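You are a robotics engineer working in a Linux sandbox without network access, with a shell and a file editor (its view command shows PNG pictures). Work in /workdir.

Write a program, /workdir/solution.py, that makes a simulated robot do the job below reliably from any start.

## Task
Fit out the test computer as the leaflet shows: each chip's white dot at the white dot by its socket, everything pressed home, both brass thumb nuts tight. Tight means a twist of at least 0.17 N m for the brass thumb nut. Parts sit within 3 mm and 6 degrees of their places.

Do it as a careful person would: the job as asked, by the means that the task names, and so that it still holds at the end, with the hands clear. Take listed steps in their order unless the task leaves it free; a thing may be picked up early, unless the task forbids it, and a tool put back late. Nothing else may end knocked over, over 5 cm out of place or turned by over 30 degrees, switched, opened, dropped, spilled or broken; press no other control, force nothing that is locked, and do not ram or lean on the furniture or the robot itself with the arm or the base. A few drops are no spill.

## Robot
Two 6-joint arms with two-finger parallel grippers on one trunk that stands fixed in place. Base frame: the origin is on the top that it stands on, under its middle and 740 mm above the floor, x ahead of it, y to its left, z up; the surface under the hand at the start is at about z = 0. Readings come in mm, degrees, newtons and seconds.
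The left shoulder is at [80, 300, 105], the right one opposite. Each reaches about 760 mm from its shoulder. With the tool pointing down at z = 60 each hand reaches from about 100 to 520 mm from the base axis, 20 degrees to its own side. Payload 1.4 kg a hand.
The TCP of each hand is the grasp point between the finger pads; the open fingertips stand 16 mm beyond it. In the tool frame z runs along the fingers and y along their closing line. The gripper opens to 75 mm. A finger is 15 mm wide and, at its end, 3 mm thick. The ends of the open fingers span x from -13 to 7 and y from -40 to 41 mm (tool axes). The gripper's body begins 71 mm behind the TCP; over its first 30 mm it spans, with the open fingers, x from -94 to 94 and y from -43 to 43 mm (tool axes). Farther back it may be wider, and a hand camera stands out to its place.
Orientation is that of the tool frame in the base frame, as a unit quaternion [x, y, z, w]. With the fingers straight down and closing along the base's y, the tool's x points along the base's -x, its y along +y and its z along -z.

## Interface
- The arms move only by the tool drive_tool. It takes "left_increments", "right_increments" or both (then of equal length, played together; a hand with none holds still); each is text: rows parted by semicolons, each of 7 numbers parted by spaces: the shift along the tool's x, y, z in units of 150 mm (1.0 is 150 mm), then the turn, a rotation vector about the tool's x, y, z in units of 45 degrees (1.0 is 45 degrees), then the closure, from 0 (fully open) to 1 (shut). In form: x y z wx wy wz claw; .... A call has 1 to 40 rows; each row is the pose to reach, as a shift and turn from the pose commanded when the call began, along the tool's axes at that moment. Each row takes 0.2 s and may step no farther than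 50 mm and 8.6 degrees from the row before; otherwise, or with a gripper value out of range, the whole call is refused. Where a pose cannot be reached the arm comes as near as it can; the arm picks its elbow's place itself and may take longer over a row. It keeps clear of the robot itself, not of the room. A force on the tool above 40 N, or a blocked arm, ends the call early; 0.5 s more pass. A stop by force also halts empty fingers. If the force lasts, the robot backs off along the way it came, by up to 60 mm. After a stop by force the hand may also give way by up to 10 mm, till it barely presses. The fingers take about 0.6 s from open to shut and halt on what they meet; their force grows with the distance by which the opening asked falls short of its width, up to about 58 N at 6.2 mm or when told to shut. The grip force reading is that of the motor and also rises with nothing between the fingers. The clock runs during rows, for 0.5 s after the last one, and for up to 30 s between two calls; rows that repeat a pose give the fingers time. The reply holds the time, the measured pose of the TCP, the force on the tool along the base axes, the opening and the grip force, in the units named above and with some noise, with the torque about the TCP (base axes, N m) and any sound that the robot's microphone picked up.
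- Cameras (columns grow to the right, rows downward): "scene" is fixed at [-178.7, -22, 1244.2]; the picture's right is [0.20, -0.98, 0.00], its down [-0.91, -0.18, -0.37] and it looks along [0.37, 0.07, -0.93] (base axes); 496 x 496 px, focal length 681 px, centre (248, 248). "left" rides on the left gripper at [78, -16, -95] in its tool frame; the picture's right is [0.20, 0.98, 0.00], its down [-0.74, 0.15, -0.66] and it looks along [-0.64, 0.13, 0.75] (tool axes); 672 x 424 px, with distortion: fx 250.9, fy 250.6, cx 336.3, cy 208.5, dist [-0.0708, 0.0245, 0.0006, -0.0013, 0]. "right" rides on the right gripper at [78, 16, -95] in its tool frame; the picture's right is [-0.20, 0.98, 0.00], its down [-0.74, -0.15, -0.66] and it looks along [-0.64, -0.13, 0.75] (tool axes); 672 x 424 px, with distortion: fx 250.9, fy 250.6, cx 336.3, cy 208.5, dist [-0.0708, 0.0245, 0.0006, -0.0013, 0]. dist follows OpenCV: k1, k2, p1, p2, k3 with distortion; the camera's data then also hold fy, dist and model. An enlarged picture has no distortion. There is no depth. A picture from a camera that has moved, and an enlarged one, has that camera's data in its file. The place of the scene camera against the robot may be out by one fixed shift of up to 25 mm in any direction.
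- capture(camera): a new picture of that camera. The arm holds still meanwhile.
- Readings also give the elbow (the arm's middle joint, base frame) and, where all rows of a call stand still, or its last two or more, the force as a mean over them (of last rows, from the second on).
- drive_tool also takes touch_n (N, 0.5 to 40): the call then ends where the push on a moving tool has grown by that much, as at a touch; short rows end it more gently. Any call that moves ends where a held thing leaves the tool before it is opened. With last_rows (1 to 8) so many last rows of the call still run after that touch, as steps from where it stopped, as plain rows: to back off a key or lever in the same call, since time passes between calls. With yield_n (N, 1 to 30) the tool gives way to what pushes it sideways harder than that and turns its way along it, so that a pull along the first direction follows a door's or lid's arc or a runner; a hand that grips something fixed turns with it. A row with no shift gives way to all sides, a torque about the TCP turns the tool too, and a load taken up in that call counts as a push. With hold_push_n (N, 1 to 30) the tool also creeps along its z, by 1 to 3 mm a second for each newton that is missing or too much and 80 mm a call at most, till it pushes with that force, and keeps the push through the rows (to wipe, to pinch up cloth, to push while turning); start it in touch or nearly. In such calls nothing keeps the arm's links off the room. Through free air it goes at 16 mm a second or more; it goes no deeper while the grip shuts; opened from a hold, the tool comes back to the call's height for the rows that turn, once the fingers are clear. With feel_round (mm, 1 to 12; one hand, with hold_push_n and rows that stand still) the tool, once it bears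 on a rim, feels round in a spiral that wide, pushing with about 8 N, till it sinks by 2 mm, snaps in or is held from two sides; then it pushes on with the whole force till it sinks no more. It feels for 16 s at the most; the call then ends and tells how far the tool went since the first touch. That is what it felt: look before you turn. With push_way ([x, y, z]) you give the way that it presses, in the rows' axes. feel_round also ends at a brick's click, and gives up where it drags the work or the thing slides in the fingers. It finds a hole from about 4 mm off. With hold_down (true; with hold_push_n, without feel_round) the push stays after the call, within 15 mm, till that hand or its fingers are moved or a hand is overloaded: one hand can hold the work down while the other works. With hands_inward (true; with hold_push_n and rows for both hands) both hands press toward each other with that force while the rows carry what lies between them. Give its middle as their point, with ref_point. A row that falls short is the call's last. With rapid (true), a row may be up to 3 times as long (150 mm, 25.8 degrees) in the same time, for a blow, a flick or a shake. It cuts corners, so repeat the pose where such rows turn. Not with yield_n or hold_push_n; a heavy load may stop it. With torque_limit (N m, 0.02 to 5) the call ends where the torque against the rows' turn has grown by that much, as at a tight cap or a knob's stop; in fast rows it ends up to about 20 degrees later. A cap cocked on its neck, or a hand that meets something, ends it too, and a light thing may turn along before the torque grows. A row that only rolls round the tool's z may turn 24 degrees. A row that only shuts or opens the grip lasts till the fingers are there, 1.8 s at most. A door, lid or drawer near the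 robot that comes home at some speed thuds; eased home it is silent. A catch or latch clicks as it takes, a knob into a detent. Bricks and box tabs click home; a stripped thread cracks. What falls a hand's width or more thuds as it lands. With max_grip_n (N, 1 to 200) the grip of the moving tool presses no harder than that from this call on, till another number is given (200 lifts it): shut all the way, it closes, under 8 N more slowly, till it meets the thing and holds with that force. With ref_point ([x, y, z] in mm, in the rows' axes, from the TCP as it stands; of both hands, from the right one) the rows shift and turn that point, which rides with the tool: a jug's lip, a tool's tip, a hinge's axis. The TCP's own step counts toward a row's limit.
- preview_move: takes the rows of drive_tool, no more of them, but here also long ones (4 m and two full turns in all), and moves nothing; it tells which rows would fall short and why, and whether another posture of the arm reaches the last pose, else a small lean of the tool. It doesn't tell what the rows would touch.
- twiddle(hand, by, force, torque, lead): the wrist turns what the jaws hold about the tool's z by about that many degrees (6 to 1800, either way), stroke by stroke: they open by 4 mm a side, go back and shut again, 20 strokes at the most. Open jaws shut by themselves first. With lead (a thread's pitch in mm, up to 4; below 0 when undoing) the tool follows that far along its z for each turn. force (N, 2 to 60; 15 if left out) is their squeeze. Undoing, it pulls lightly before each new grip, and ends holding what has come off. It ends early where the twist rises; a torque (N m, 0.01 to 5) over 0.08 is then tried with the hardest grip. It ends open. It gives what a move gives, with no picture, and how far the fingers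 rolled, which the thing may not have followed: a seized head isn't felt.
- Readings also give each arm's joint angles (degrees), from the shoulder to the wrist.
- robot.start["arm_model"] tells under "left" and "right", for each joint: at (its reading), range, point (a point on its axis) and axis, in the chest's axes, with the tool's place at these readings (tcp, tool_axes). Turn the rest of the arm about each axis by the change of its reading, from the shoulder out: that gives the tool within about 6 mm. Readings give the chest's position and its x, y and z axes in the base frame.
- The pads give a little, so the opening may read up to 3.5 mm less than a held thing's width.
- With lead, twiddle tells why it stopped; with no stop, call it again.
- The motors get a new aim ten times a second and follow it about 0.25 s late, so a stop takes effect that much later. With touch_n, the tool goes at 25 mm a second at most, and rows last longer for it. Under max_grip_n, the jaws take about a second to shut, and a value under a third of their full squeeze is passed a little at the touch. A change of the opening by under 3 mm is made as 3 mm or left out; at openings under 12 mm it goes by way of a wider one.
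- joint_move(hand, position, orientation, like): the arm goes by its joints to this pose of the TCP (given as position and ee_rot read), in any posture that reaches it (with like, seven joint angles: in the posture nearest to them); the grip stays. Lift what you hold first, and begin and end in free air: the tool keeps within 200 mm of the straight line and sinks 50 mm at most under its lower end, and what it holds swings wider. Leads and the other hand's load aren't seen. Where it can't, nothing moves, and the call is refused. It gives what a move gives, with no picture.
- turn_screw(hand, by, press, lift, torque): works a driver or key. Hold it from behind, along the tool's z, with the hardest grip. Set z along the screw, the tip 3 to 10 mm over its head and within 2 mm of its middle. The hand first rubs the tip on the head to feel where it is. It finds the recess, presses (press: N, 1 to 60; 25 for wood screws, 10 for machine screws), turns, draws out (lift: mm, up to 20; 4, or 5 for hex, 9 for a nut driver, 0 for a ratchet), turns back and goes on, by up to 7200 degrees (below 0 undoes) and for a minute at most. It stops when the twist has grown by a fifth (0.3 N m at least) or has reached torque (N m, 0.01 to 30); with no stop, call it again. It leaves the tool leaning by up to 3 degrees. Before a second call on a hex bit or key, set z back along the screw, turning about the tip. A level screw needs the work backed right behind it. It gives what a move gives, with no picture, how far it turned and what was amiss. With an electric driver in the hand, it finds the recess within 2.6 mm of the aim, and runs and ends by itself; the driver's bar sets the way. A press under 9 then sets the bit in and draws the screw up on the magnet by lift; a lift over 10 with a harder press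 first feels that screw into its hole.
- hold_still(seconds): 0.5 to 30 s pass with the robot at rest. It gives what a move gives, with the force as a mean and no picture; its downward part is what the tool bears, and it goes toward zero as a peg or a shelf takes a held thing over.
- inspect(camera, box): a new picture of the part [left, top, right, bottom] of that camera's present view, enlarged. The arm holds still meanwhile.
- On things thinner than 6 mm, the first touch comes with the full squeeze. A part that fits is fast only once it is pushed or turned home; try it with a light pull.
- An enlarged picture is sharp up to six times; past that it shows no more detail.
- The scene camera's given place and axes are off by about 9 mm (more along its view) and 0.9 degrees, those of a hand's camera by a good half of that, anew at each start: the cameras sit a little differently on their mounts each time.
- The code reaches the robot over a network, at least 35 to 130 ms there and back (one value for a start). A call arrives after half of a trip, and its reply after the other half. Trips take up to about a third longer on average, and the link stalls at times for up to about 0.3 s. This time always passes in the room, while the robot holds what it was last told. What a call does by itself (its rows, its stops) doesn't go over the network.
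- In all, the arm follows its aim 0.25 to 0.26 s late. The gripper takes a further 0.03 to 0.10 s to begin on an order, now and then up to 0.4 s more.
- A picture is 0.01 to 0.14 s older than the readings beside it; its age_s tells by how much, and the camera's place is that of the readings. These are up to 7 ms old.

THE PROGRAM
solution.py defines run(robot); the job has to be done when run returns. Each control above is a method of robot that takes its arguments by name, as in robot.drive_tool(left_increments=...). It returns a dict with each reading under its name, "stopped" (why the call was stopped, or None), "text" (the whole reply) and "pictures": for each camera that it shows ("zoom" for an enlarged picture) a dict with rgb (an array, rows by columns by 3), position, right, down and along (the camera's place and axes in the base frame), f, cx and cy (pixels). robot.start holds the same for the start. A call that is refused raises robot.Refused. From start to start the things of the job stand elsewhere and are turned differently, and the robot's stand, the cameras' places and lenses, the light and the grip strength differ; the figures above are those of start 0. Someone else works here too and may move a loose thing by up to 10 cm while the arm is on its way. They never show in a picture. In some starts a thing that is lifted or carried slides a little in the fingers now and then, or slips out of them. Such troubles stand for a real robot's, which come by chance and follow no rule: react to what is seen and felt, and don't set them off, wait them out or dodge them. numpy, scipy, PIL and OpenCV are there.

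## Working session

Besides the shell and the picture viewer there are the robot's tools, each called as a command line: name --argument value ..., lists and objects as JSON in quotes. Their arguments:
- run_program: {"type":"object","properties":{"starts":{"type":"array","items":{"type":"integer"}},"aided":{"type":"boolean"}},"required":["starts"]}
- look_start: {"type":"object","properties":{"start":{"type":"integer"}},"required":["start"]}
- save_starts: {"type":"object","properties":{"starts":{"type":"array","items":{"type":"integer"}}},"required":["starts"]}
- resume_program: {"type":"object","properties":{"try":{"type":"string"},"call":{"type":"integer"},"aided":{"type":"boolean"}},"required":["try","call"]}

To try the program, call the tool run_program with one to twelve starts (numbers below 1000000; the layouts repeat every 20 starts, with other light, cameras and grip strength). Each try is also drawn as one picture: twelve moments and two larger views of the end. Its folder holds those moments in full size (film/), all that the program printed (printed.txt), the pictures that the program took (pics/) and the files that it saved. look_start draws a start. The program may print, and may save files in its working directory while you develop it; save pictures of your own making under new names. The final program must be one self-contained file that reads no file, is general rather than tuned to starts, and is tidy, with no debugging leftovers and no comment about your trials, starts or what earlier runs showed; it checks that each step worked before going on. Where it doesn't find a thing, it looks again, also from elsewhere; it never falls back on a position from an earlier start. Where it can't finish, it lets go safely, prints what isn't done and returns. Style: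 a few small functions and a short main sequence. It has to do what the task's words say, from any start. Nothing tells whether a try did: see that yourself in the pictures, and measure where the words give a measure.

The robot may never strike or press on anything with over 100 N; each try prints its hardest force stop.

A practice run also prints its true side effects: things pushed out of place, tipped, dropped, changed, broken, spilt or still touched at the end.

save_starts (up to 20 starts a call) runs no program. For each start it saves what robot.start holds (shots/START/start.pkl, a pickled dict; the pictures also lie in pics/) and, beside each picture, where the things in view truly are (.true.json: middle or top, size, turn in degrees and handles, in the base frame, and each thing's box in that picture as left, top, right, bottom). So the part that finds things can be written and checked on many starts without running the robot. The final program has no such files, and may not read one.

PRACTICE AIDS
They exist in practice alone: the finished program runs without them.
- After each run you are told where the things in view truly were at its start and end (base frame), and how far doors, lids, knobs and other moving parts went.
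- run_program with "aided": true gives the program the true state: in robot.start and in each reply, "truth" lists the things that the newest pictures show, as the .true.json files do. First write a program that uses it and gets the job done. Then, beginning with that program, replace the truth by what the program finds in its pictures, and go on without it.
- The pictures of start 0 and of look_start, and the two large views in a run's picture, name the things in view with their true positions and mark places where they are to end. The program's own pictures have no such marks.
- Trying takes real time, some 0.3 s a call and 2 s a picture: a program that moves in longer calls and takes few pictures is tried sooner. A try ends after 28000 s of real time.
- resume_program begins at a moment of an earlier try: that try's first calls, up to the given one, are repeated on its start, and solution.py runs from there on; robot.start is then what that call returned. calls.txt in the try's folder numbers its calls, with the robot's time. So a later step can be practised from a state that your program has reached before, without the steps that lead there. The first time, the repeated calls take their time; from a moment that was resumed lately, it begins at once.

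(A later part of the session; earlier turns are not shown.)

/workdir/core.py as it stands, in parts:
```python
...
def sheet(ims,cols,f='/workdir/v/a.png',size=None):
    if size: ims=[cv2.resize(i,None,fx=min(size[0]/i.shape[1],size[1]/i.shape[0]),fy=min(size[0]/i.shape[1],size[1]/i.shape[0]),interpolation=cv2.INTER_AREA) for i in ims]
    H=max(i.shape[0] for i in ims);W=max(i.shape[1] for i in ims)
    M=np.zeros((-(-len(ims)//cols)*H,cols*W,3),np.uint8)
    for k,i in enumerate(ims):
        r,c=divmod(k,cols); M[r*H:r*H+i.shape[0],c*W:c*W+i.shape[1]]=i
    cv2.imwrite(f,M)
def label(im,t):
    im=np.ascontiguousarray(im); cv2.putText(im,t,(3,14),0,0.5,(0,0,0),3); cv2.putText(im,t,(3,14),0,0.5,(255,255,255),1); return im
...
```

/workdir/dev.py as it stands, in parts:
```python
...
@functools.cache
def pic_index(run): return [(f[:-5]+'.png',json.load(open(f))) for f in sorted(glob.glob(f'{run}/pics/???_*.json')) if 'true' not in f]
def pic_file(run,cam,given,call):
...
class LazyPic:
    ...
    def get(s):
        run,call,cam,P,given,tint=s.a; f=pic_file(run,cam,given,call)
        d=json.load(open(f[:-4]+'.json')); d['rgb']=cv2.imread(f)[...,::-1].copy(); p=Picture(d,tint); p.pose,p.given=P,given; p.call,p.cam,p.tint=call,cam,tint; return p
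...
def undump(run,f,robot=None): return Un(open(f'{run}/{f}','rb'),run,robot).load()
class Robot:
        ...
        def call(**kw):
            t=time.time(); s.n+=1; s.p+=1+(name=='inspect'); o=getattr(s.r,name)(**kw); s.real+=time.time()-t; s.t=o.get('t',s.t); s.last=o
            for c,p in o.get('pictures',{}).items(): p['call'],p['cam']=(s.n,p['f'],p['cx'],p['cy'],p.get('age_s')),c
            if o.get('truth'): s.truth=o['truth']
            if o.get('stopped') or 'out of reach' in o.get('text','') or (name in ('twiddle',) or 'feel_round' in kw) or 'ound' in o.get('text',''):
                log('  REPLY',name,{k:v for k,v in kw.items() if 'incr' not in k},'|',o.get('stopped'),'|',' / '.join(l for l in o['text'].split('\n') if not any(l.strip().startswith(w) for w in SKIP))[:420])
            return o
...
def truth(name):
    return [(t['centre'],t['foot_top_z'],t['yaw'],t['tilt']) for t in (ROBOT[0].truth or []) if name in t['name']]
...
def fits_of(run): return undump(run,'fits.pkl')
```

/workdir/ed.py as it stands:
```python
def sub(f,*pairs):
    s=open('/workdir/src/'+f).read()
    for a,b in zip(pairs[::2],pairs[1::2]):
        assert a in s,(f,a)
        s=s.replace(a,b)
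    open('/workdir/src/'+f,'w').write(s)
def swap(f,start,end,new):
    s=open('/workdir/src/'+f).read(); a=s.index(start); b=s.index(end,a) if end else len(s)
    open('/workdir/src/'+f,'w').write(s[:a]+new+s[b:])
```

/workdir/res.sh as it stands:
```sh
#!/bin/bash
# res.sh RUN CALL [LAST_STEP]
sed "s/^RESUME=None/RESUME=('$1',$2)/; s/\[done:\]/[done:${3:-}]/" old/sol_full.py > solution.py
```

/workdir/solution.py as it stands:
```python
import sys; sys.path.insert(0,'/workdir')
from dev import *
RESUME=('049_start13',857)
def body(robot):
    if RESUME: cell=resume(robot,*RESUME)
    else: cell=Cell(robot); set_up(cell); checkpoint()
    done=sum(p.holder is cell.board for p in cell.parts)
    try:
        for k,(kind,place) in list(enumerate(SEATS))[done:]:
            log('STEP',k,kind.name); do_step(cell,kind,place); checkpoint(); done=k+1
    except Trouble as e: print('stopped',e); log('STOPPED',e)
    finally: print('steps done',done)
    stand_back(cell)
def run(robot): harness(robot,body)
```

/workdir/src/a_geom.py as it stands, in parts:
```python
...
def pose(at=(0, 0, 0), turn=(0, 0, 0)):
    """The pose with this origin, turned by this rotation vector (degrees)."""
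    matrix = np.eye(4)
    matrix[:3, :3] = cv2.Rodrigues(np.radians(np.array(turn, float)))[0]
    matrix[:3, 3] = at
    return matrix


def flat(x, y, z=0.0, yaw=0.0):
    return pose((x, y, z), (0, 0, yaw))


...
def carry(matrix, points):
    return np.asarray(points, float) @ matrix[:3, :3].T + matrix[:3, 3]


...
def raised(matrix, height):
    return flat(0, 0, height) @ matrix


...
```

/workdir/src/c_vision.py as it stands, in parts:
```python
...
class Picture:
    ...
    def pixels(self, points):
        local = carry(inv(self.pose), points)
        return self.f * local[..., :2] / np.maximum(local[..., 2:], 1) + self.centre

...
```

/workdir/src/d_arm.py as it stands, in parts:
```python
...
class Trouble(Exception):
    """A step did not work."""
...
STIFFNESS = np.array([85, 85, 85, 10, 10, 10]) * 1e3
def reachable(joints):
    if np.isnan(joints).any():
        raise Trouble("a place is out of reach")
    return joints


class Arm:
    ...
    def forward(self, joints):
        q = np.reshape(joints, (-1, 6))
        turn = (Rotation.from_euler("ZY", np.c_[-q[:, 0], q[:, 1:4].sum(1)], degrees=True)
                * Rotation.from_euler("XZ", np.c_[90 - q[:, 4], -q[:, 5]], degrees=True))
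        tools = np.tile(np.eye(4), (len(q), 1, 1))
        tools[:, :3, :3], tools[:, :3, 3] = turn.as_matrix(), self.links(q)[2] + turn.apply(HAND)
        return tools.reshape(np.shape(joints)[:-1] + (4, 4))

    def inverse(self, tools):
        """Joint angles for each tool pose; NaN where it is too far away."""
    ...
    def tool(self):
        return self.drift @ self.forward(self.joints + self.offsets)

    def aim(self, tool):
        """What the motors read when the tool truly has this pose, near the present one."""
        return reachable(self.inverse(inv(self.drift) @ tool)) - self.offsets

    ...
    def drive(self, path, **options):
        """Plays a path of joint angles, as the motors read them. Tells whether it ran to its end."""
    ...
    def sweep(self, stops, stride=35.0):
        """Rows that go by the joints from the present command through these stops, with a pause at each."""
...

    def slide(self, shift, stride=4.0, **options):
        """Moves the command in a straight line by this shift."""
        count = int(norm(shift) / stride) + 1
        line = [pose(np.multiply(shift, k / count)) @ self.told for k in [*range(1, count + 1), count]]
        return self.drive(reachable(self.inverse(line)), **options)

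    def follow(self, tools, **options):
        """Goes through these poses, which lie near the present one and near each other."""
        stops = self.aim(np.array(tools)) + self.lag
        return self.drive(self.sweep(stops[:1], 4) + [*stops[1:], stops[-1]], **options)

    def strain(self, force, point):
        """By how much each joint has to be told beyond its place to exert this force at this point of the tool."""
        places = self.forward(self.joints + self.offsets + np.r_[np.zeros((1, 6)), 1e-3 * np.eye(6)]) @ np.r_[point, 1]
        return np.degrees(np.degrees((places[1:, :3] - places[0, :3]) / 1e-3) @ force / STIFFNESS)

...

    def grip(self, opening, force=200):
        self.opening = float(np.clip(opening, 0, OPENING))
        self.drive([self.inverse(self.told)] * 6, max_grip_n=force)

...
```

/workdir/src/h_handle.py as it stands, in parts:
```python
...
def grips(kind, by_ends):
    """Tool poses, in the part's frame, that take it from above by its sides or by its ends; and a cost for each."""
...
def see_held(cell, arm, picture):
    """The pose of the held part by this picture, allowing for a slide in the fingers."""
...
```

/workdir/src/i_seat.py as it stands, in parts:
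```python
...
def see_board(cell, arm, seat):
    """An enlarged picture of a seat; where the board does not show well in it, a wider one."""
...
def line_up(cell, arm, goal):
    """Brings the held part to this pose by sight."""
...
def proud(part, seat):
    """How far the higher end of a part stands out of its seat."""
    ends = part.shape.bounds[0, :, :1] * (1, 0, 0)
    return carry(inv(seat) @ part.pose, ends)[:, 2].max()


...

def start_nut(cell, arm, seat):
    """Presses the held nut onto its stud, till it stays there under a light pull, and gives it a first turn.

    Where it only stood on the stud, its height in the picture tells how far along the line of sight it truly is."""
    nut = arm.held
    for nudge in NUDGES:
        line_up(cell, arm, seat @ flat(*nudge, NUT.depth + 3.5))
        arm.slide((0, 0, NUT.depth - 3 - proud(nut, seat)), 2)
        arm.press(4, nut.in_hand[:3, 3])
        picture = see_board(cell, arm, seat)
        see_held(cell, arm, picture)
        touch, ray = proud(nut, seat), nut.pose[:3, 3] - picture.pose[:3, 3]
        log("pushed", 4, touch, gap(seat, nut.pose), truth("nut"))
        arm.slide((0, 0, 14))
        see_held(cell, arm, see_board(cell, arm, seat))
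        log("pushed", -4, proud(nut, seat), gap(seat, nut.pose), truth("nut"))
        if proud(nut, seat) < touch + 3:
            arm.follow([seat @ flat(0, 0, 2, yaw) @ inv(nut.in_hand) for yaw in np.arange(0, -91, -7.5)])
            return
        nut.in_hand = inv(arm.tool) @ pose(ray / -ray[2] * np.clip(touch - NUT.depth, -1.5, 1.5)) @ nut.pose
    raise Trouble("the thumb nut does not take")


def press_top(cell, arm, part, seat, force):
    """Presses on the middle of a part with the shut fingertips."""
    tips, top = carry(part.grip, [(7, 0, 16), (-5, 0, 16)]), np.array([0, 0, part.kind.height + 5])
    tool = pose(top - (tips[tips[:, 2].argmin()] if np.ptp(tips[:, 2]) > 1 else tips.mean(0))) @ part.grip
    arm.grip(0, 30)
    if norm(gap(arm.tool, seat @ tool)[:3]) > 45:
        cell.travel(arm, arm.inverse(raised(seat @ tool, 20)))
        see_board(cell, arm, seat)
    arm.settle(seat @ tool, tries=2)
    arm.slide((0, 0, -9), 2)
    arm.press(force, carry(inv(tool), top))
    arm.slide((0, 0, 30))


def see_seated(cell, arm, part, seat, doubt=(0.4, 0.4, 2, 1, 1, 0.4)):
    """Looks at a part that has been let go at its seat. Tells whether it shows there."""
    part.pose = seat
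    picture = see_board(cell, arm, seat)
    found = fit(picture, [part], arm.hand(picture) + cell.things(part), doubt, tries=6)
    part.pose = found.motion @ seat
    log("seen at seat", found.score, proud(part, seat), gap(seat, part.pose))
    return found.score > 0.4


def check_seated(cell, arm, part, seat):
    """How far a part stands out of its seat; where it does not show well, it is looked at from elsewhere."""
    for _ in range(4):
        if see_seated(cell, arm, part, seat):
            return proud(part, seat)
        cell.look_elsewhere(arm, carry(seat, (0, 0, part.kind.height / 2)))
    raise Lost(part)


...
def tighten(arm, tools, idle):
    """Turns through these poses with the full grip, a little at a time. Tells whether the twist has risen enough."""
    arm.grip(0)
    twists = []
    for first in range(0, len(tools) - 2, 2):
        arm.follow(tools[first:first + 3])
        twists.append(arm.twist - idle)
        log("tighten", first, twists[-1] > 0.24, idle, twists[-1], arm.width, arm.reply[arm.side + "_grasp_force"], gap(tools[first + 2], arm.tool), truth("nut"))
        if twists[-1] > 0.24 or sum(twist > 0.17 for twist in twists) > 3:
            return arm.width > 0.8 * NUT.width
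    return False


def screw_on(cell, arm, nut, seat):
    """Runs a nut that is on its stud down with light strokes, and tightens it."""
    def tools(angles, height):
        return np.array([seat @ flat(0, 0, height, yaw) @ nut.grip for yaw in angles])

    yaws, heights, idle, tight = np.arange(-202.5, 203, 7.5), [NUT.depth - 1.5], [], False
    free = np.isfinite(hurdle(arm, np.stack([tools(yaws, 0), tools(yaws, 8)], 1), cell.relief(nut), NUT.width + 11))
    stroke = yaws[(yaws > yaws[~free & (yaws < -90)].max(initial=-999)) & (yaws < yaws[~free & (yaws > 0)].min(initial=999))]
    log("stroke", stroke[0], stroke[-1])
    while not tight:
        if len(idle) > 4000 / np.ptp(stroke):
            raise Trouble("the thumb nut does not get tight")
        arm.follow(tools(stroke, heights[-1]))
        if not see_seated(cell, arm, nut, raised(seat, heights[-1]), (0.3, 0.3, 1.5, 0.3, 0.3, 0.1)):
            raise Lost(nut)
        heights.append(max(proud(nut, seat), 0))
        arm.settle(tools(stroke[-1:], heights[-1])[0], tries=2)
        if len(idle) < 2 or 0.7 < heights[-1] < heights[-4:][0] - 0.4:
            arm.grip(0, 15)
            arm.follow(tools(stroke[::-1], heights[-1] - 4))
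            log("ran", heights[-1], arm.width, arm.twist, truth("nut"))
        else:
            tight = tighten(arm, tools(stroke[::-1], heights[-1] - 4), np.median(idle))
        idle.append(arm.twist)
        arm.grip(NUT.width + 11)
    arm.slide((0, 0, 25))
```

resume_program --try "runs/049_start13" --call 857 --aided true

```text
start 13: the program ran to its end; ended at 2361 s after 295 calls; force stops 0; side effects: none; picture: runs/052_start13/film.png
truly, at the start (base frame, mm): card clamp bar middle [467.0, 111.0, 4.0], turned 20.0 degrees; processor chip middle [244.0, 211.0, 16.0], turned -86.0 degrees; video chip middle [331.0, 257.0, 16.0], turned 94.0 degrees; test rom chip middle [239.0, 284.0, 16.0], turned 94.0 degrees; test rom chip middle [285.0, 280.0, 16.0], turned -86.0 degrees; clock chip middle [289.0, 212.0, 18.0], turned -86.0 degrees; heat sink middle [474.0, 253.0, 6.0], turned -95.0 degrees; blade fuse middle [256.0, 391.0, 3.0], turned -31.0 degrees; blade fuse middle [164.0, 208.0, 3.0], turned -29.0 degrees; memory module middle [159.0, -190.0, 20.0], turned -86.0 degrees; memory module middle [187.0, -188.0, 20.0], turned -86.0 degrees; memory module middle [215.0, -186.0, 20.0], turned -86.0 degrees; memory module middle [242.0, -184.0, 20.0], turned -86.0 degrees; blue plug-in card middle [312.0, -179.0, 41.0], turned -86.0 degrees; yellow plug-in card middle [346.0, -177.0, 41.0], turned -86.0 degrees; red plug-in card middle [278.0, -181.0, 41.0], turned -86.0 degrees
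truly, at the end (base frame, mm): card clamp bar middle [361.0, 85.0, 91.0], turned 89.0 degrees; processor chip middle [277.0, 119.0, 20.0], turned -90.0 degrees; video chip middle [277.0, 47.0, 20.0], turned -90.0 degrees; test rom chip middle [277.0, -66.0, 20.0], turned -90.0 degrees; test rom chip middle [277.0, -15.0, 20.0], turned -90.0 degrees; clock chip middle [237.0, 123.0, 23.0], turned -90.0 degrees; heat sink middle [277.0, 47.0, 29.0], turned 90.0 degrees; blade fuse middle [239.0, 15.0, 27.0], turned -90.0 degrees; blade fuse middle [239.0, 57.0, 27.0], turned 90.0 degrees; memory module middle [328.0, -38.0, 29.0], turned -90.0 degrees; memory module middle [352.0, -37.0, 29.0], turned -90.0 degrees; memory module middle [376.0, -38.0, 29.0], turned -90.0 degrees; memory module middle [400.0, -37.0, 29.0], turned -90.0 degrees; blue plug-in card middle [334.0, 85.0, 52.0], turned -90.0 degrees; yellow plug-in card middle [360.0, 85.0, 52.0], turned -90.0 degrees; red plug-in card middle [386.0, 85.0, 52.0], turned -90.0 degrees
steps done 18
calls 1152 robot s 2361 real 390 (in calls 345) cpu 45
```

```bash
cd /workdir; python summ.py '052_*'; grep -E "pushed|tighten" runs/052_start13/log.txt | sed 's/  */ /g; s/\(\.[0-9][0-9]\)[0-9]*/\1/g' | cut -c1-220 | tail -22
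```

```text
== 052_start13
857 #17 thumb R t-30.... p4=6.2 p-4=10.7.... p4=8.2 p-4=16.5. SLID.. p4=8.2 p-4=16.7... p4=5.8 p-4=12.9... p4=8.3 p-4=16.7.... p4=5.9 p-4=10.0 !!@969 Trouble('the thumb nut does not take') R t-46... p4=7.8 p-4=15.7 SLID. SLID. SLID. SLID. SLID. SLID. p4=6.6 p-4=6.9 stroke-127.5..22.5 s0.0(0.50) s-0.5(0.51) s-0.4(0.52) s-0.4(0.52) s-0.5(0.50) s-0.4(0.50) s-0.4(0.58) s-0.4(0.53) s-0.3(0.59) s-0.6(0.53) s-0.4(0.51) s-0.4(0.47) s-0.2(0.65) T0.02 T0.01 T-0.03 T-0.01 T-0.01 T0.04 T0.02 T-0.04 T0.04 T-0.04 s-0.6(0.48) T-0.05 T-0.02 T0.01 T-0.02 T-0.04 T0.05 T0.00 T0.01 T0.08 T0.13 s-0.2(0.57) T0.11 T0.21 T0.14 T0.41
1115 2287 tighten 4 False 0.06 -0.02 20.5 59.7 [0.29 2.24 3.35 0.43 0.3 1.17] []
1116 2288 tighten 6 False 0.06 -0.00 20.5 60.2 [0.4 2.41 3.68 0.1 0.15 1.06] []
1117 2290 tighten 8 False 0.06 -0.00 20.5 59.8 [ 0.81 2.29 3.98 0.1 -0.05 0.61] []
1118 2292 tighten 10 False 0.06 0.03 20.5 60.4 [ 1.04 1.79 3.99 0.24 -0.35 0.79] []
1119 2293 tighten 12 False 0.06 0.02 20.5 60.1 [ 1.15 1.94 3.78 0.04 -0.4 0.97] []
1120 2295 tighten 14 False 0.06 -0.04 20.5 59.8 [ 1.6 1.21 3.9 -0.15 -0.3 0.78] []
1121 2297 tighten 16 False 0.06 0.03 20.5 60.0 [ 1.2 0.48 3.85 -0.37 -0.47 0.84] []
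1122 2298 tighten 18 False 0.06 -0.04 20.5 60.2 [ 2.46 -0.43 4.33 -0.27 -0.28 0.56] []
1129 2314 tighten 0 False 0.06 -0.04 20.5 60.4 [0.03 0.98 4.24 0.33 0.43 0.24] []
1130 2316 tighten 2 False 0.06 -0.01 20.5 60.5 [-0.05 1.28 4.4 0.4 0.17 0.42] []
1131 2317 tighten 4 False 0.06 0.01 20.5 60.0 [-0.2 1.89 4.18 0.28 0.27 1.3 ] []
1132 2319 tighten 6 False 0.06 -0.01 20.5 59.8 [0.01 1.84 4.59 0.02 0.18 0.51] []
1133 2321 tighten 8 False 0.06 -0.03 20.5 60.4 [0.6 1.68 4.75 0.18 0.01 0.86] []
1134 2323 tighten 10 False 0.06 0.05 20.5 59.7 [ 0.74 1.26 4.56 0.3 -0.39 0.84] []
1135 2324 tighten 12 False 0.06 0.0 20.5 60.1 [ 1.23 0.99 4.72 -0. -0.45 0.62] []
1136 2326 tighten 14 False 0.06 0.01 20.5 59.9 [ 1.21 0.58 4.8 -0.24 -0.39 0.91] []
1137 2328 tighten 16 False 0.06 0.08 20.5 60.3 [ 1.13 0.54 4.91 -0.5 -0.54 1.07] []
1138 2329 tighten 18 False 0.06 0.13 20.5 60.4 [ 1.15 0. 4.96 -0.67 -0.29 1.8 ] []
1145 2346 tighten 0 False 0.06 0.11 20.5 60.2 [ 0.42 0.93 4.79 0.71 -0.02 1.09] []
1146 2347 tighten 2 False 0.06 0.20 21.3 60.1 [-0.77 3.4 4.79 0.89 -0.24 1.69] []
1147 2349 tighten 4 False 0.06 0.13 20.5 60.3 [ 0.7 5.71 4.99 1.11 -0.5 1.59] []
1148 2350 tighten 6 True 0.06 0.41 20.9 60.0 [ 2.25 7.67 5.22 0.96 -1.16 2.81] []
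```

```bash
cd /workdir; grep -E "pushed|gripped|TROUBLE|SLID" runs/052_start13/log.txt | sed 's/  */ /g; s/\(\.[0-9][0-9]\)[0-9]*/\1/g' | cut -c1-220 | head -30; grep -B1 "pushed 4" runs/052_start13/log.txt | grep fit | head -8; grep "miss" runs/052_start13/log.txt | sed 's/  */ /g' | cut -c1-130| head -24
```

```text
 868 1773 gripped [ 0.66 -0. 0.43 -0. 0.39 -0. ] 21.3
 887 1803 pushed 4 6.23 [ 0.16 -0.92 6.22 0.21 -0.32 0.46] []
 889 1806 pushed -4 10.65 [-0.41 -1.51 10.56 -0.63 0.19 0.29] []
 904 1828 pushed 4 8.18 [ 0.16 1.02 8.09 0.63 -0.29 0.44] []
 906 1830 pushed -4 16.54 [-0.27 0.16 16.5 0.17 0.26 0.31] []
 912 1839 SLID 0.81 0.91
 920 1851 pushed 4 8.20 [ 0.23 0.21 8.12 0.54 -0.14 -0.13] []
 922 1854 pushed -4 16.65 [ 0.1 -0.54 16.62 0.16 0.19 -0.34] []
 934 1872 pushed 4 5.75 [-0.1 0.47 5.69 0.54 -0.54 0.3 ] []
 936 1874 pushed -4 12.85 [ 1.22 1.67 12.81 0.37 -0.49 0.8 ] []
 949 1893 pushed 4 8.31 [-0.47 1.15 8.21 0.13 1.33 -0.05] []
 951 1895 pushed -4 16.74 [-0.14 1.56 16.65 0.36 0.47 -0.03] []
 967 1919 pushed 4 5.93 [ 0.14 0.04 5.89 0.44 -0.53 0.44] []
 969 1921 pushed -4 10.02 [ 0.41 0.22 9.98 -0.15 -0.24 1.17] []
 969 1921 TROUBLE Trouble('the thumb nut does not take')
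 985 1955 gripped [-0.09 0. 0.02 -0. 0.12 0. ] 20.5
1000 1981 pushed 4 7.83 [0.7 1.24 7.72 0.57 0.2 0.43] []
1002 1984 pushed -4 15.65 [-0.02 -0.35 15.63 -0.09 0.68 0.33] []
1003 1984 SLID 0.65 0.76
1007 1991 SLID 0.60 0.79
1009 1994 SLID 0.56 0.77
1014 2004 SLID 0.62 0.73
1016 2007 SLID 0.55 0.72
1018 2010 SLID 0.59 0.70
1022 2016 pushed 4 6.57 [ 0.6 -2.44 6.5 -0.38 -0.08 0.3 ] []
1024 2018 pushed -4 6.94 [ 0.58 -2.47 6.73 -1.09 -0.11 0.39] []
 887   1803    fit#17 see_held thumb nut 0.91 n=173 [-0.  -1.8  0.7 -1.7 -1.  -0.1] 0.1s
 904   1828    fit#35 see_held thumb nut 0.90 n=169 [ 0.2 -0.6 -0.  -1.2 -0.6 -0. ] 0.0s
 920   1851    fit#50 see_held thumb nut 0.91 n=175 [-0.3 -0.4  0.4  0.1 -0.2 -0.1] 0.3s
 934   1872    fit#65 see_held thumb nut 0.91 n=174 [ 1.  -2.7  1.3 -1.9 -0.5 -0.1] 0.1s
 949   1893    fit#80 see_held thumb nut 0.94 n=160 [ 0.   0.1 -0.4 -1.8 -0.3  0. ] 0.1s
 967   1919    fit#98 see_held thumb nut 0.90 n=176 [ 0.5 -2.4  1.  -1.8 -0.7 -0. ] 0.1s
1000   1981    fit#116 see_held thumb nut 0.79 n=53 [-1.1  0.1  0.1  3.   0.8  0.1] 0.4s
1022   2016    fit#140 see_held thumb nut 0.76 n=161 [ 0.2  0.4 -0.7  1.3  0.6 -0. ] 0.4s
 871 1778 miss [ 3.69 0.12 -8.8 0.87 -0.15 0.37] in hand [-0.43 0.08 0.44 0.06 -0.02 0.01]
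 876 1787 miss [ 1.16 -0.29 -0.18 -0.14 0.42 -0.01] in hand [-0.67 -0.05 0.35 0.1 -0.3 -0.04]
 878 1790 miss [-0.52 -0.75 0.8 -0.11 -0.14 -0.08] in hand [-0.27 0.14 0.55 0.2 -0.42 -0.04]
 883 1798 miss [ 0.61 -0.27 1.85 -0.12 -0.35 -0.25] in hand [-0.68 -0.11 0.16 0.12 -0.32 0. ]
 890 1806 miss [-0.07 3.04 -0.81 0.66 0.24 -0.21] in hand [ 0.09 -0.01 -0.03 -0.06 -0.43 -0.04]
 894 1813 miss [-0.87 0.77 -0.38 0.26 -0.2 0.23] in hand [-0.06 0.08 0.21 -0.2 -0.01 -0.12]
 898 1820 miss [ 0.74 -0.73 -0.26 -0.19 0.03 0.17] in hand [-0.2 0.01 0.12 -0.17 -0.08 -0.15]
 900 1823 miss [ 0.23 -0.66 0.36 0.09 -0.38 -0.17] in hand [-0.22 -0.16 -0.08 -0.25 0.33 -0.15]
 907 1830 miss [ 0.11 -2.6 -5.09 -0.06 -0.23 -0.28] in hand [ 0.03 -0.02 0.34 -0.1 -0.03 -0.05]
 912 1839 miss [-0.1 2.87 -0.02 0.84 -0.13 0.1 ] in hand [ 0. -0. -0. 0. 0. 0.]
 916 1846 miss [-0.41 0.34 -0.5 0.17 -0.05 0.36] in hand [-0.4 -0.19 0.21 -0.14 0.23 -0.13]
 923 1854 miss [ 1.25 -1.9 -5.07 -0.08 -0.54 0.36] in hand [-0.11 -0.06 0.16 -0.01 0.33 -0.11]
 926 1859 miss [ 0.59 -0.81 -0.84 -0.12 0.09 -0.02] in hand [ 0.17 0.04 0.27 0.06 0.09 -0.06]
 930 1866 miss [-0.26 0.16 0.35 -0.16 0.16 0.15] in hand [ 0.29 0.1 0.37 -0. 0.2 -0.01]
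 937 1874 miss [-2.23 1.76 -3.61 -0.27 0.69 -0.78] in hand [ 0.19 0.08 -0.03 -0.18 -0.15 -0.03]
 942 1883 miss [-0.33 0.63 0.51 -0.27 0.77 -0.02] in hand [ 0.47 0.07 -0.32 0.2 -0.9 -0.04]
 945 1887 miss [ 0.55 -0.12 0.3 0.22 -0.4 -0.11] in hand [ 0.33 0.04 -0.14 -0.03 -0.47 -0.03]
 952 1895 miss [ 0.73 -5.06 -4.9 -0.58 0.12 -0.01] in hand [ 0.22 -0.07 0.1 0.27 -0.66 0.05]
 957 1904 miss [ 0.35 1. -2.75 0.41 -0.66 0.15] in hand [ 0.28 -0.12 0.03 0.08 0.05 0.08]
 961 1911 miss [ 0.8 -0.64 1.44 0.12 -0.33 0.15] in hand [-0.16 -0.16 0.18 -0.12 0.26 -0.05]
 963 1913 miss [-0.03 -0.02 -0.45 -0.13 0.24 -0.27] in hand [-0.04 -0.19 0.04 0.11 0.09 0.05]
 988 1961 miss [ 3.87 2.21 -7.16 1.17 0.01 0.61] in hand [-1.03 -0.45 -0.13 0.04 -0.2 -0.12]
 991 1966 miss [ 0.87 -1.13 -0.47 0.12 -0.44 -0.4 ] in hand [-0.63 -0.32 -0.12 0.04 -0.21 -0.08]
 996 1975 miss [-0.17 0.17 -0.57 0.25 0.12 -0.03] in hand [-0.57 -0.25 0.04 0.02 -0.14 -0.07]
```

```bash
cd /workdir; cat > t33.py <<'E'
from dev import *
F=fits_of('runs/052_start13')
I=[i for i,d in enumerate(F) if d['by']=='see_held' and d['doubt'][0]<1 and d['pic'].call[0] in (887,889,904,906,934,936,967,969,1022,1024)]
ims=[]
for i in I:
    d=F[i]; p=d['pic'].get(); T=d['motion']@d['things'][0].pose
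    c=p.pixels(carry(T,(0,0,-3))); s=p.f/norm(T[:3,3]-p.pose[:3,3]); r=int(22*s)
    im=cv2.getRectSubPix(p.rgb[...,::-1].copy(),(2*r,2*r),(float(c[0]),float(c[1])))
    ims.append(label(cv2.resize(np.clip(im*1.5,0,255).astype(np.uint8),(380,380),interpolation=cv2.INTER_CUBIC),str(p.call[0])))
sheet(ims[::2]+ims[1::2],5)
D=undump('runs/052_start13','drives.pkl'); a=undump('runs/052_start13','cell.pkl').arms[1]
for d in D:
    if d['n'] in (883,884,885,886,888,901,902,903,905,964,965,966,968,1019,1020,1021,1023):
        P=a.forward(d['joints']+d['offsets']);T=a.forward(d['told']+d['offsets'])
        print(d['n'],P[:3,3],'told-at',gap(P,T),d['force'],d['torque'],d['ok'])
E
python t33.py; grep -E "^ (887|889|904|906|967|969) .*BOARD" runs/052_start13/log.txt
```

```text
 887   1803    fit#15 sight BOARD 0.71 n=406 [-0.   0.2 -0.2  0.   0.   0. ] 0.2s
 889   1806    fit#18 sight BOARD 0.73 n=381 [ 0.  -0.   0.4 -0.   0.1 -0. ] 0.2s
 904   1828    fit#33 sight BOARD 0.67 n=403 [-0.2  0.1 -0.1  0.  -0.  -0. ] 0.2s
 906   1830    fit#36 sight BOARD 0.68 n=355 [-0.5  0.5  0.4 -0.   0.1  0. ] 0.2s
 967   1919    fit#96 sight BOARD 0.68 n=375 [ 0.2  0.2 -0.   0.1 -0.2 -0.1] 0.2s
 969   1921    fit#99 sight BOARD 0.69 n=365 [ 0.  -0.2  0.2 -0.1  0.1 -0.1] 0.2sTraceback (most recent call last):
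  File "/workdir/t33.py", line 6, in <module>
    d=F[i]; p=d['pic'].get(); T=d['motion']@d['things'][0].pose
              ~~~~~~~~~~~~^^
  File "/workdir/dev.py", line 47, in get
    run,call,cam,P,given,tint=s.a; f=pic_file(run,cam,given,call)
                                     ~~~~~~~~^^^^^^^^^^^^^^^^^^^^
  File "/workdir/dev.py", line 42, in pic_file
    if os.path.basename(other)<os.path.basename(run): return pic_file(other,cam,given,call)
                                                             ~~~~~~~~^^^^^^^^^^^^^^^^^^^^^^
  File "/workdir/dev.py", line 42, in pic_file
    if os.path.basename(other)<os.path.basename(run): return pic_file(other,cam,given,call)
                                                             ~~~~~~~~^^^^^^^^^^^^^^^^^^^^^^
  File "/workdir/dev.py", line 42, in pic_file
    if os.path.basename(other)<os.path.basename(run): return pic_file(other,cam,given,call)
                                                             ~~~~~~~~^^^^^^^^^^^^^^^^^^^^^^
  [Previous line repeated 7 more times]
  File "/workdir/dev.py", line 43, in pic_file
    return L[0][0]
           ~^^^
IndexError: list index out of range
```

View /workdir/v/a.png

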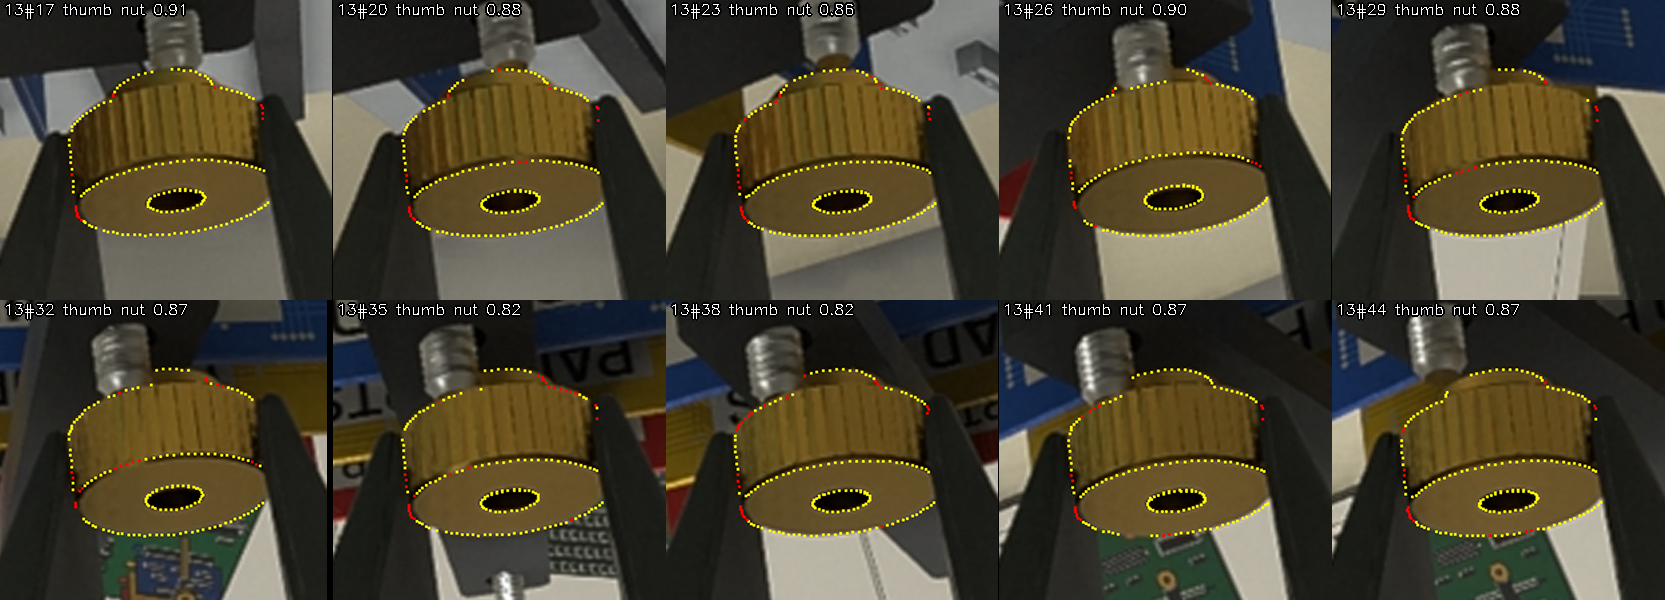

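```bash
cd /workdir; sed -i "s#pics/???_\*.json#pics/*_*.json#" dev.py; python t33.py
```

```text
884 [314.81  72.16 121.21] told-at [ 3.55 -0.02  0.3   0.37  0.04 -0.37] [-0.2  2.7  2.7] [-0.08 -0.25 -0.03] True
885 [313.92  72.26 120.13] told-at [  1.98  -7.18 -12.66  -2.42   1.25  -0.8 ] [-6.2 -5.6 -0.5] [ 0.13 -0.31  0.  ] True
886 [314.61  72.16 121.33] told-at [ 3.75 -0.03  0.18  0.45  0.01 -0.56] [-1.  -0.1  1.2] [ 0.02 -0.2  -0.02] True
888 [314.33  71.79 125.98] told-at [ 4.15  0.49  9.55  1.13 -0.53 -0.41] [-2.6 -1.3 -2.3] [-0.01 -0.04  0.04] True
901 [314.35  75.41 122.36] told-at [ 3.41 -1.55 -2.8   0.19  0.25 -0.16] [1.3 2.2 3.2] [-0.13  0.03 -0.03] True
902 [314.01  75.04 121.31] told-at [  1.34  -8.17 -15.78  -2.98   1.28  -0.49] [0.8 1.7 6.3] [-0.09  0.03  0.  ] True
903 [314.21  75.26 122.32] told-at [ 3.55 -1.4  -2.77 -0.13 -0.08 -0.4 ] [-1.7 -2.7 -0.3] [ 0.04 -0.02 -0.03] True
905 [313.68  75.14 131.12] told-at [ 4.2  -1.14  2.46  0.27 -0.38 -0.33] [-1.3 -1.7 -1.2] [0.02 0.   0.01] True
964 [315.25  71.9  121.34] told-at [ 3.98 -0.83 -0.74  0.35 -0.15 -0.29] [2.9 3.4 4.8] [-0.1  -0.18 -0.07] True
965 [314.96  71.91 120.72] told-at [  2.33  -7.85 -14.16  -2.65   1.03  -0.59] [0.5 1.9 7. ] [-0.16 -0.12 -0.07] True
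966 [315.17  72.02 121.58] told-at [ 4.07 -0.95 -0.98  0.05  0.11 -0.45] [4.6 4.8 5.2] [-0.09  0.01 -0.07] True
968 [315.58  72.36 126.15] told-at [ 3.78 -1.15  8.47  0.57 -0.34 -1.14] [-1.1 -1.2 -1.9] [ 0.05 -0.01  0.01] True
1019 [315.64  68.83 121.64] told-at [ 2.73  0.86 -2.2   0.45  0.07  0.07] [1.3 1.3 3.7] [-0.24  0.04 -0.04] True
1020 [314.42  68.75 120.76] told-at [  0.51  -8.71 -18.23  -3.18   1.31  -0.65] [-1.  -1.6  4.9] [-0.02 -0.06  0.03] True
1021 [314.63  68.77 121.55] told-at [ 3.73  0.92 -2.1   0.37 -0.14 -0.1 ] [-2.  -1.7 -1.2] [-0.04  0.02 -0.06] True
1023 [315.01  68.79 122.58] told-at [ 3.47  1.02 10.86  1.13 -0.35 -0.23] [-2.4 -1.1 -3.5] [ 0.03 -0.1   0.  ] True
```

View /workdir/v/a.png

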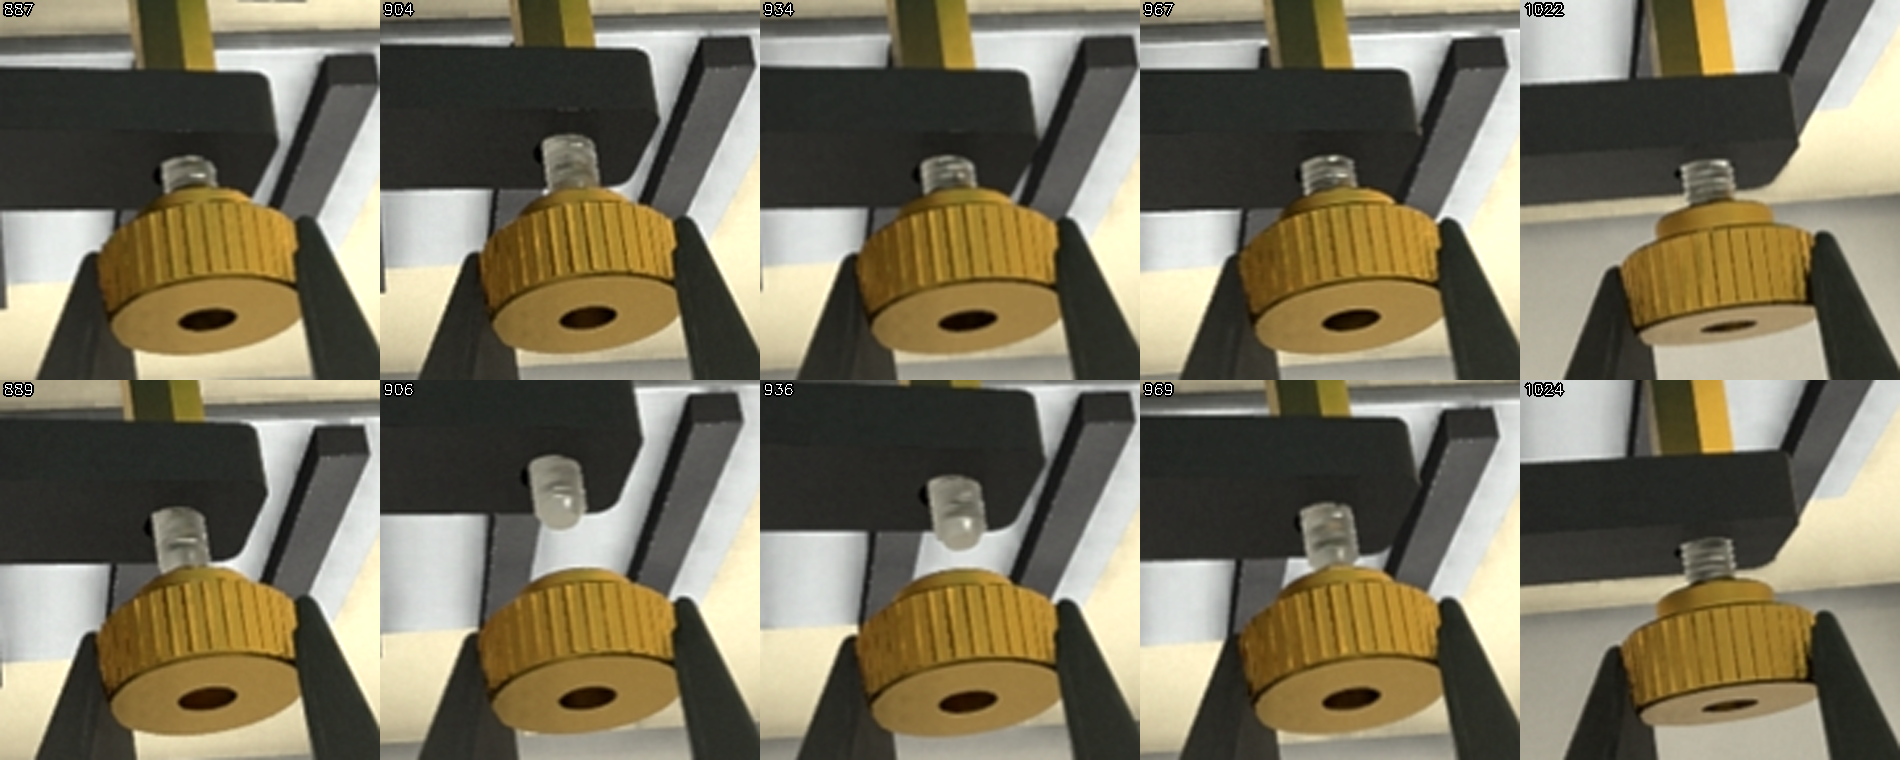

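```bash
cd /workdir; python - <<'E'
from ed import *
swap('d_arm.py','    def follow','    def grip','''    def strain(self, joints, force, point):
        """By how much each joint has to be told beyond its place to push down with this force at this point of the tool."""
        heights = (self.forward(joints + self.offsets + np.r_[np.zeros((1, 6)), 1e-3 * np.eye(6)]) @ np.r_[point, 1])[:, 2]
        return np.degrees(np.degrees((heights[0] - heights[1:]) / 1e-3) * force / STIFFNESS)

    def follow(self, tools, force=0):
        """Goes through these poses, which lie near the present one and near each other, bearing down with this force."""
        stops = [stop + self.lag + self.strain(stop, force, (0, 0, 10)) for stop in self.aim(np.array(tools))]
        return self.drive(self.sweep(stops[:1], 4) + [*stops[1:], stops[-1]])

    def press(self, force, point):
        """Pushes straight down at this point of the tool, and eases off again."""
        rest = self.inverse(self.told)
        self.drive(self.sweep([rest + self.strain(self.joints, force, point)], 4))
        self.drive(self.sweep([rest], 10))

''')
sub('d_arm.py','def slide(self, shift, stride=4.0, **options):','def slide(self, shift, stride=4.0):','self.drive(reachable(self.inverse(line)), **options)','self.drive(reachable(self.inverse(line)))')
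swap('i_seat.py','def start_nut','def press_top','''def start_nut(cell, arm, seat):
    """Sets the held nut on its stud and gives it a first turn, till it stays there under a light pull."""
    nut, yaws = arm.held, np.arange(0, -91, -7.5)
    for nudge in (0, 0, 1.5, -1.5, 3, -3):
        line_up(cell, arm, seat @ flat(nudge, 0, NUT.depth + 4.5))
        tools = np.array([seat @ flat(nudge, 0, NUT.depth - 1, yaw) @ inv(nut.pose) @ arm.tool for yaw in yaws])
        arm.slide((0, 0, NUT.depth - 1 - proud(nut, seat)), 2)
        arm.follow(tools, 4)
        arm.follow(raised(tools[-1:], 11))
        see_held(cell, arm, see_board(cell, arm, seat))
        log("pushed", -4, proud(nut, seat), gap(seat, nut.pose), truth("nut"))
        if proud(nut, seat) < NUT.depth + 1:
            arm.follow(tools[-1:])
            return
        arm.follow(raised(tools[::-1], 11))
    raise Trouble("the thumb nut does not take")


''')
sub('i_seat.py','''    """Looks at a part that has been let go at its seat. Tells whether it shows there."""''','''    """Looks at a part that has been let go at its seat. Tells how well it shows there."""''',
'    return found.score > 0.4\n','    return found.score\n','        if see_seated(cell, arm, part, seat):\n','        if see_seated(cell, arm, part, seat) > 0.4:\n',
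'if not see_seated(cell, arm, nut, raised(seat, heights[-1]), (0.3, 0.3, 1.5, 0.3, 0.3, 0.1)):','if see_seated(cell, arm, nut, raised(seat, heights[-1]), (0.3, 0.3, 1.5, 0.3, 0.3, 0.1)) < 0.25:',
'arm.follow(tools[first:first + 3])','arm.follow(tools[first:first + 3], 1)','sum(twist > 0.17 for twist in twists) > 3','sum(twist > 0.15 for twist in twists) > 2',
'arm.follow(tools(stroke[::-1], heights[-1] - 4))','arm.follow(tools(stroke[::-1], heights[-1]), 1)',
'tight = tighten(arm, tools(stroke[::-1], heights[-1] - 4), np.median(idle))','tight += tighten(arm, tools(stroke[::-1], heights[-1]), np.median(idle))',
'[NUT.depth - 1.5], [], False','[NUT.depth - 1.5], [], 0','    while not tight:\n','    while tight < 2:\n','and tightens it."""','and tightens it till the twist has risen in two grips."""')
E
./res.sh 049_start13 725; python -c "import dev"
```

```text
(no output)
```

resume_program --try "runs/049_start13" --call 725 --aided true

```text
start 13: the program ran to its end; ended at 2187 s after 303 calls; force stops 0; side effects: none; picture: runs/053_start13/film.png
truly, at the start (base frame, mm): card clamp bar middle [467.0, 111.0, 4.0], turned 20.0 degrees; processor chip middle [244.0, 211.0, 16.0], turned -86.0 degrees; video chip middle [331.0, 257.0, 16.0], turned 94.0 degrees; test rom chip middle [239.0, 284.0, 16.0], turned 94.0 degrees; test rom chip middle [285.0, 280.0, 16.0], turned -86.0 degrees; clock chip middle [289.0, 212.0, 18.0], turned -86.0 degrees; heat sink middle [474.0, 253.0, 6.0], turned -95.0 degrees; blade fuse middle [256.0, 391.0, 3.0], turned -31.0 degrees; blade fuse middle [164.0, 208.0, 3.0], turned -29.0 degrees; memory module middle [159.0, -190.0, 20.0], turned -86.0 degrees; memory module middle [187.0,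 -188.0, 20.0], turned -86.0 degrees; memory module middle [215.0, -186.0, 20.0], turned -86.0 degrees; memory module middle [242.0, -184.0, 20.0], turned -86.0 degrees; blue plug-in card middle [312.0, -179.0, 41.0], turned -86.0 degrees; yellow plug-in card middle [346.0, -177.0, 41.0], turned -86.0 degrees; red plug-in card middle [278.0, -181.0, 41.0], turned -86.0 degrees
truly, at the end (base frame, mm): card clamp bar middle [361.0, 85.0, 90.0], turned 90.0 degrees; processor chip middle [277.0, 118.0, 20.0], turned -90.0 degrees; video chip middle [277.0, 46.0, 20.0], turned -89.0 degrees; test rom chip middle [277.0, -67.0, 20.0], turned -90.0 degrees; test rom chip middle [277.0, -16.0, 20.0], turned -90.0 degrees; clock chip middle [237.0, 122.0, 23.0], turned -90.0 degrees; heat sink middle [277.0, 46.0, 29.0], turned 90.0 degrees; blade fuse middle [239.0, 14.0, 27.0], turned -90.0 degrees; blade fuse middle [239.0, 56.0, 27.0], turned 90.0 degrees; memory module middle [328.0, -38.0, 29.0], turned -90.0 degrees; memory module middle [352.0, -38.0, 29.0], turned -90.0 degrees; memory module middle [376.0, -38.0, 29.0], turned -90.0 degrees; memory module middle [400.0, -38.0, 29.0], turned -90.0 degrees; blue plug-in card middle [333.0, 85.0, 52.0], turned -90.0 degrees; yellow plug-in card middle [360.0, 85.0, 52.0], turned -90.0 degrees; red plug-in card middle [386.0, 85.0, 52.0], turned -90.0 degrees
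steps done 18
calls 1028 robot s 2187 real 427 (in calls 394) cpu 34
```

```bash
cd /workdir; python summ.py '053_*'; grep -E "pushed|tighten" runs/053_start13/log.txt | sed 's/  */ /g; s/\(\.[0-9][0-9]\)[0-9]*/\1/g' | cut -c1-220 | grep -E -B3 "True|pushed" | head -40
```

```text
== 053_start13
725 #16 thumb L t-30..... p-4=5.6 stroke-127.5..37.5 s-0.2(0.96) s-0.4(0.94) s-0.5(0.88) s-0.4(0.87) s-0.5(0.93) s-0.4(0.91) s-0.4(0.87) s-0.5(0.89) s-0.4(0.92) s-0.5(0.91) s-0.5(0.88) s-0.5(0.95) T0.01 T0.03 T0.05 T0.00 T0.03 T0.02 T0.01 T0.05 T-0.05 T-0.03 T-0.04 s-0.4(0.94) T0.04 T0.04 T0.03 T0.00 T0.05 T0.04 T0.08 T0.35 s-0.4(0.90) T0.39
878 #17 thumb R t-30... p-4=13.8... p-4=5.8 stroke-127.5..22.5 s0.3(0.92) s-0.3(0.76) s-0.4(0.85) s-0.3(0.84) s-0.4(0.82) s-0.5(0.77) s-0.3(0.85) s-0.6(0.86) s-0.3(0.82) s-0.4(0.81) s-0.5(0.82) s-0.3(0.82) s-0.5(0.85) s-0.4(0.87) T0.00 T-0.01 T0.04 T0.07 T0.00 T-0.02 T0.03 T0.03 T0.38 s-0.4(0.90) T0.18 T0.32
 761 1487 pushed -4 5.57 [ 0.01 1.36 5.46 -0.27 0.95 -89.94] [([410.0, 85.0, 107.0], [100.0, 113.0], 117.0, 0)]
--
 866 1774 tighten 8 False 0.03 0.05 20.5 60.1 [ 2.42 0.02 -0.11 0.02 -0.28 0.86] [([410.0, 85.0, 101.0], [95.0, 108.0], -131.0, 0), ([424.0, -152.0, 7.0], [0.0, 13.0], -21.0, 0)]
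 867 1775 tighten 10 False 0.03 0.04 20.5 60.0 [ 2.5 -0.29 -0.61 -0.37 -0.51 0.91] [([410.0, 85.0, 101.0], [94.0, 108.0], -146.0, 0), ([424.0, -152.0, 7.0], [0.0, 13.0], -21.0, 0)]
 868 1777 tighten 12 False 0.03 0.08 20.5 59.9 [ 2.36 -0.39 -0.57 -0.16 -0.35 1.18] [([410.0, 85.0, 101.0], [94.0, 107.0], -161.0, 0), ([424.0, -152.0, 7.0], [0.0, 13.0], -21.0, 0)]
 869 1779 tighten 14 True 0.03 0.35 20.5 60.3 [ 2.69 -0.05 -1.15 0.07 -0.07 1.64] [([410.0, 85.0, 101.0], [94.0, 107.0], -175.0, 0), ([424.0, -152.0, 7.0], [0.0, 13.0], -21.0, 0)]
 876 1796 tighten 0 True 0.03 0.39 20.5 60.0 [ 0.99 -0.13 -0.45 -0.49 -0.85 2.27] [([410.0, 85.0, 101.0], [94.0, 107.0], 173.0, 0), ([424.0, -152.0, 7.0], [0.0, 13.0], -21.0, 0)]
 904 1848 pushed -4 13.77 [ -0.13 0.37 13.63 -0.45 0.87 -90.36] [([410.0, 85.0, 101.0], [94.0, 107.0], 173.0, 0)]
 915 1868 pushed -4 5.84 [ 0.03 0.01 5.64 -0.68 1.22 -90.03] [([410.0, 85.0, 101.0], [94.0, 107.0], 173.0, 0)]
--
1013 2153 tighten 10 False 0.06 -0.01 20.5 60.2 [ 0.7 0.84 -0.41 0.14 -0.48 0.84] [([312.0, 85.0, 101.0], [95.0, 108.0], 59.0, 0)]
1014 2154 tighten 12 False 0.06 0.03 20.5 59.8 [ 0.59 0.57 -0.41 -0.09 -0.65 0.91] [([312.0, 85.0, 101.0], [94.0, 108.0], 44.0, 0)]
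1015 2156 tighten 14 False 0.06 0.03 20.5 59.9 [ 0.86 -0.28 -0.4 -0.18 -0.58 1.28] [([312.0, 85.0, 101.0], [94.0, 107.0], 29.0, 0)]
1016 2158 tighten 16 True 0.06 0.38 20.5 59.3 [ 1.13 -0.28 -0.68 -0.47 -0.29 1.95] [([312.0, 85.0, 101.0], [94.0, 107.0], 15.0, 0)]
1023 2175 tighten 0 False 0.06 0.18 20.9 59.9 [ 0.06 2.3 -1.64 0.55 0.15 1.59] [([312.0, 85.0, 101.0], [94.0, 107.0], 6.0, 0)]
1024 2177 tighten 2 True 0.06 0.32 20.5 59.6 [-0.25 4.07 -1.49 0.94 0.3 2.74] [([312.0, 85.0, 101.0], [94.0, 107.0], 2.0, 0)]
```

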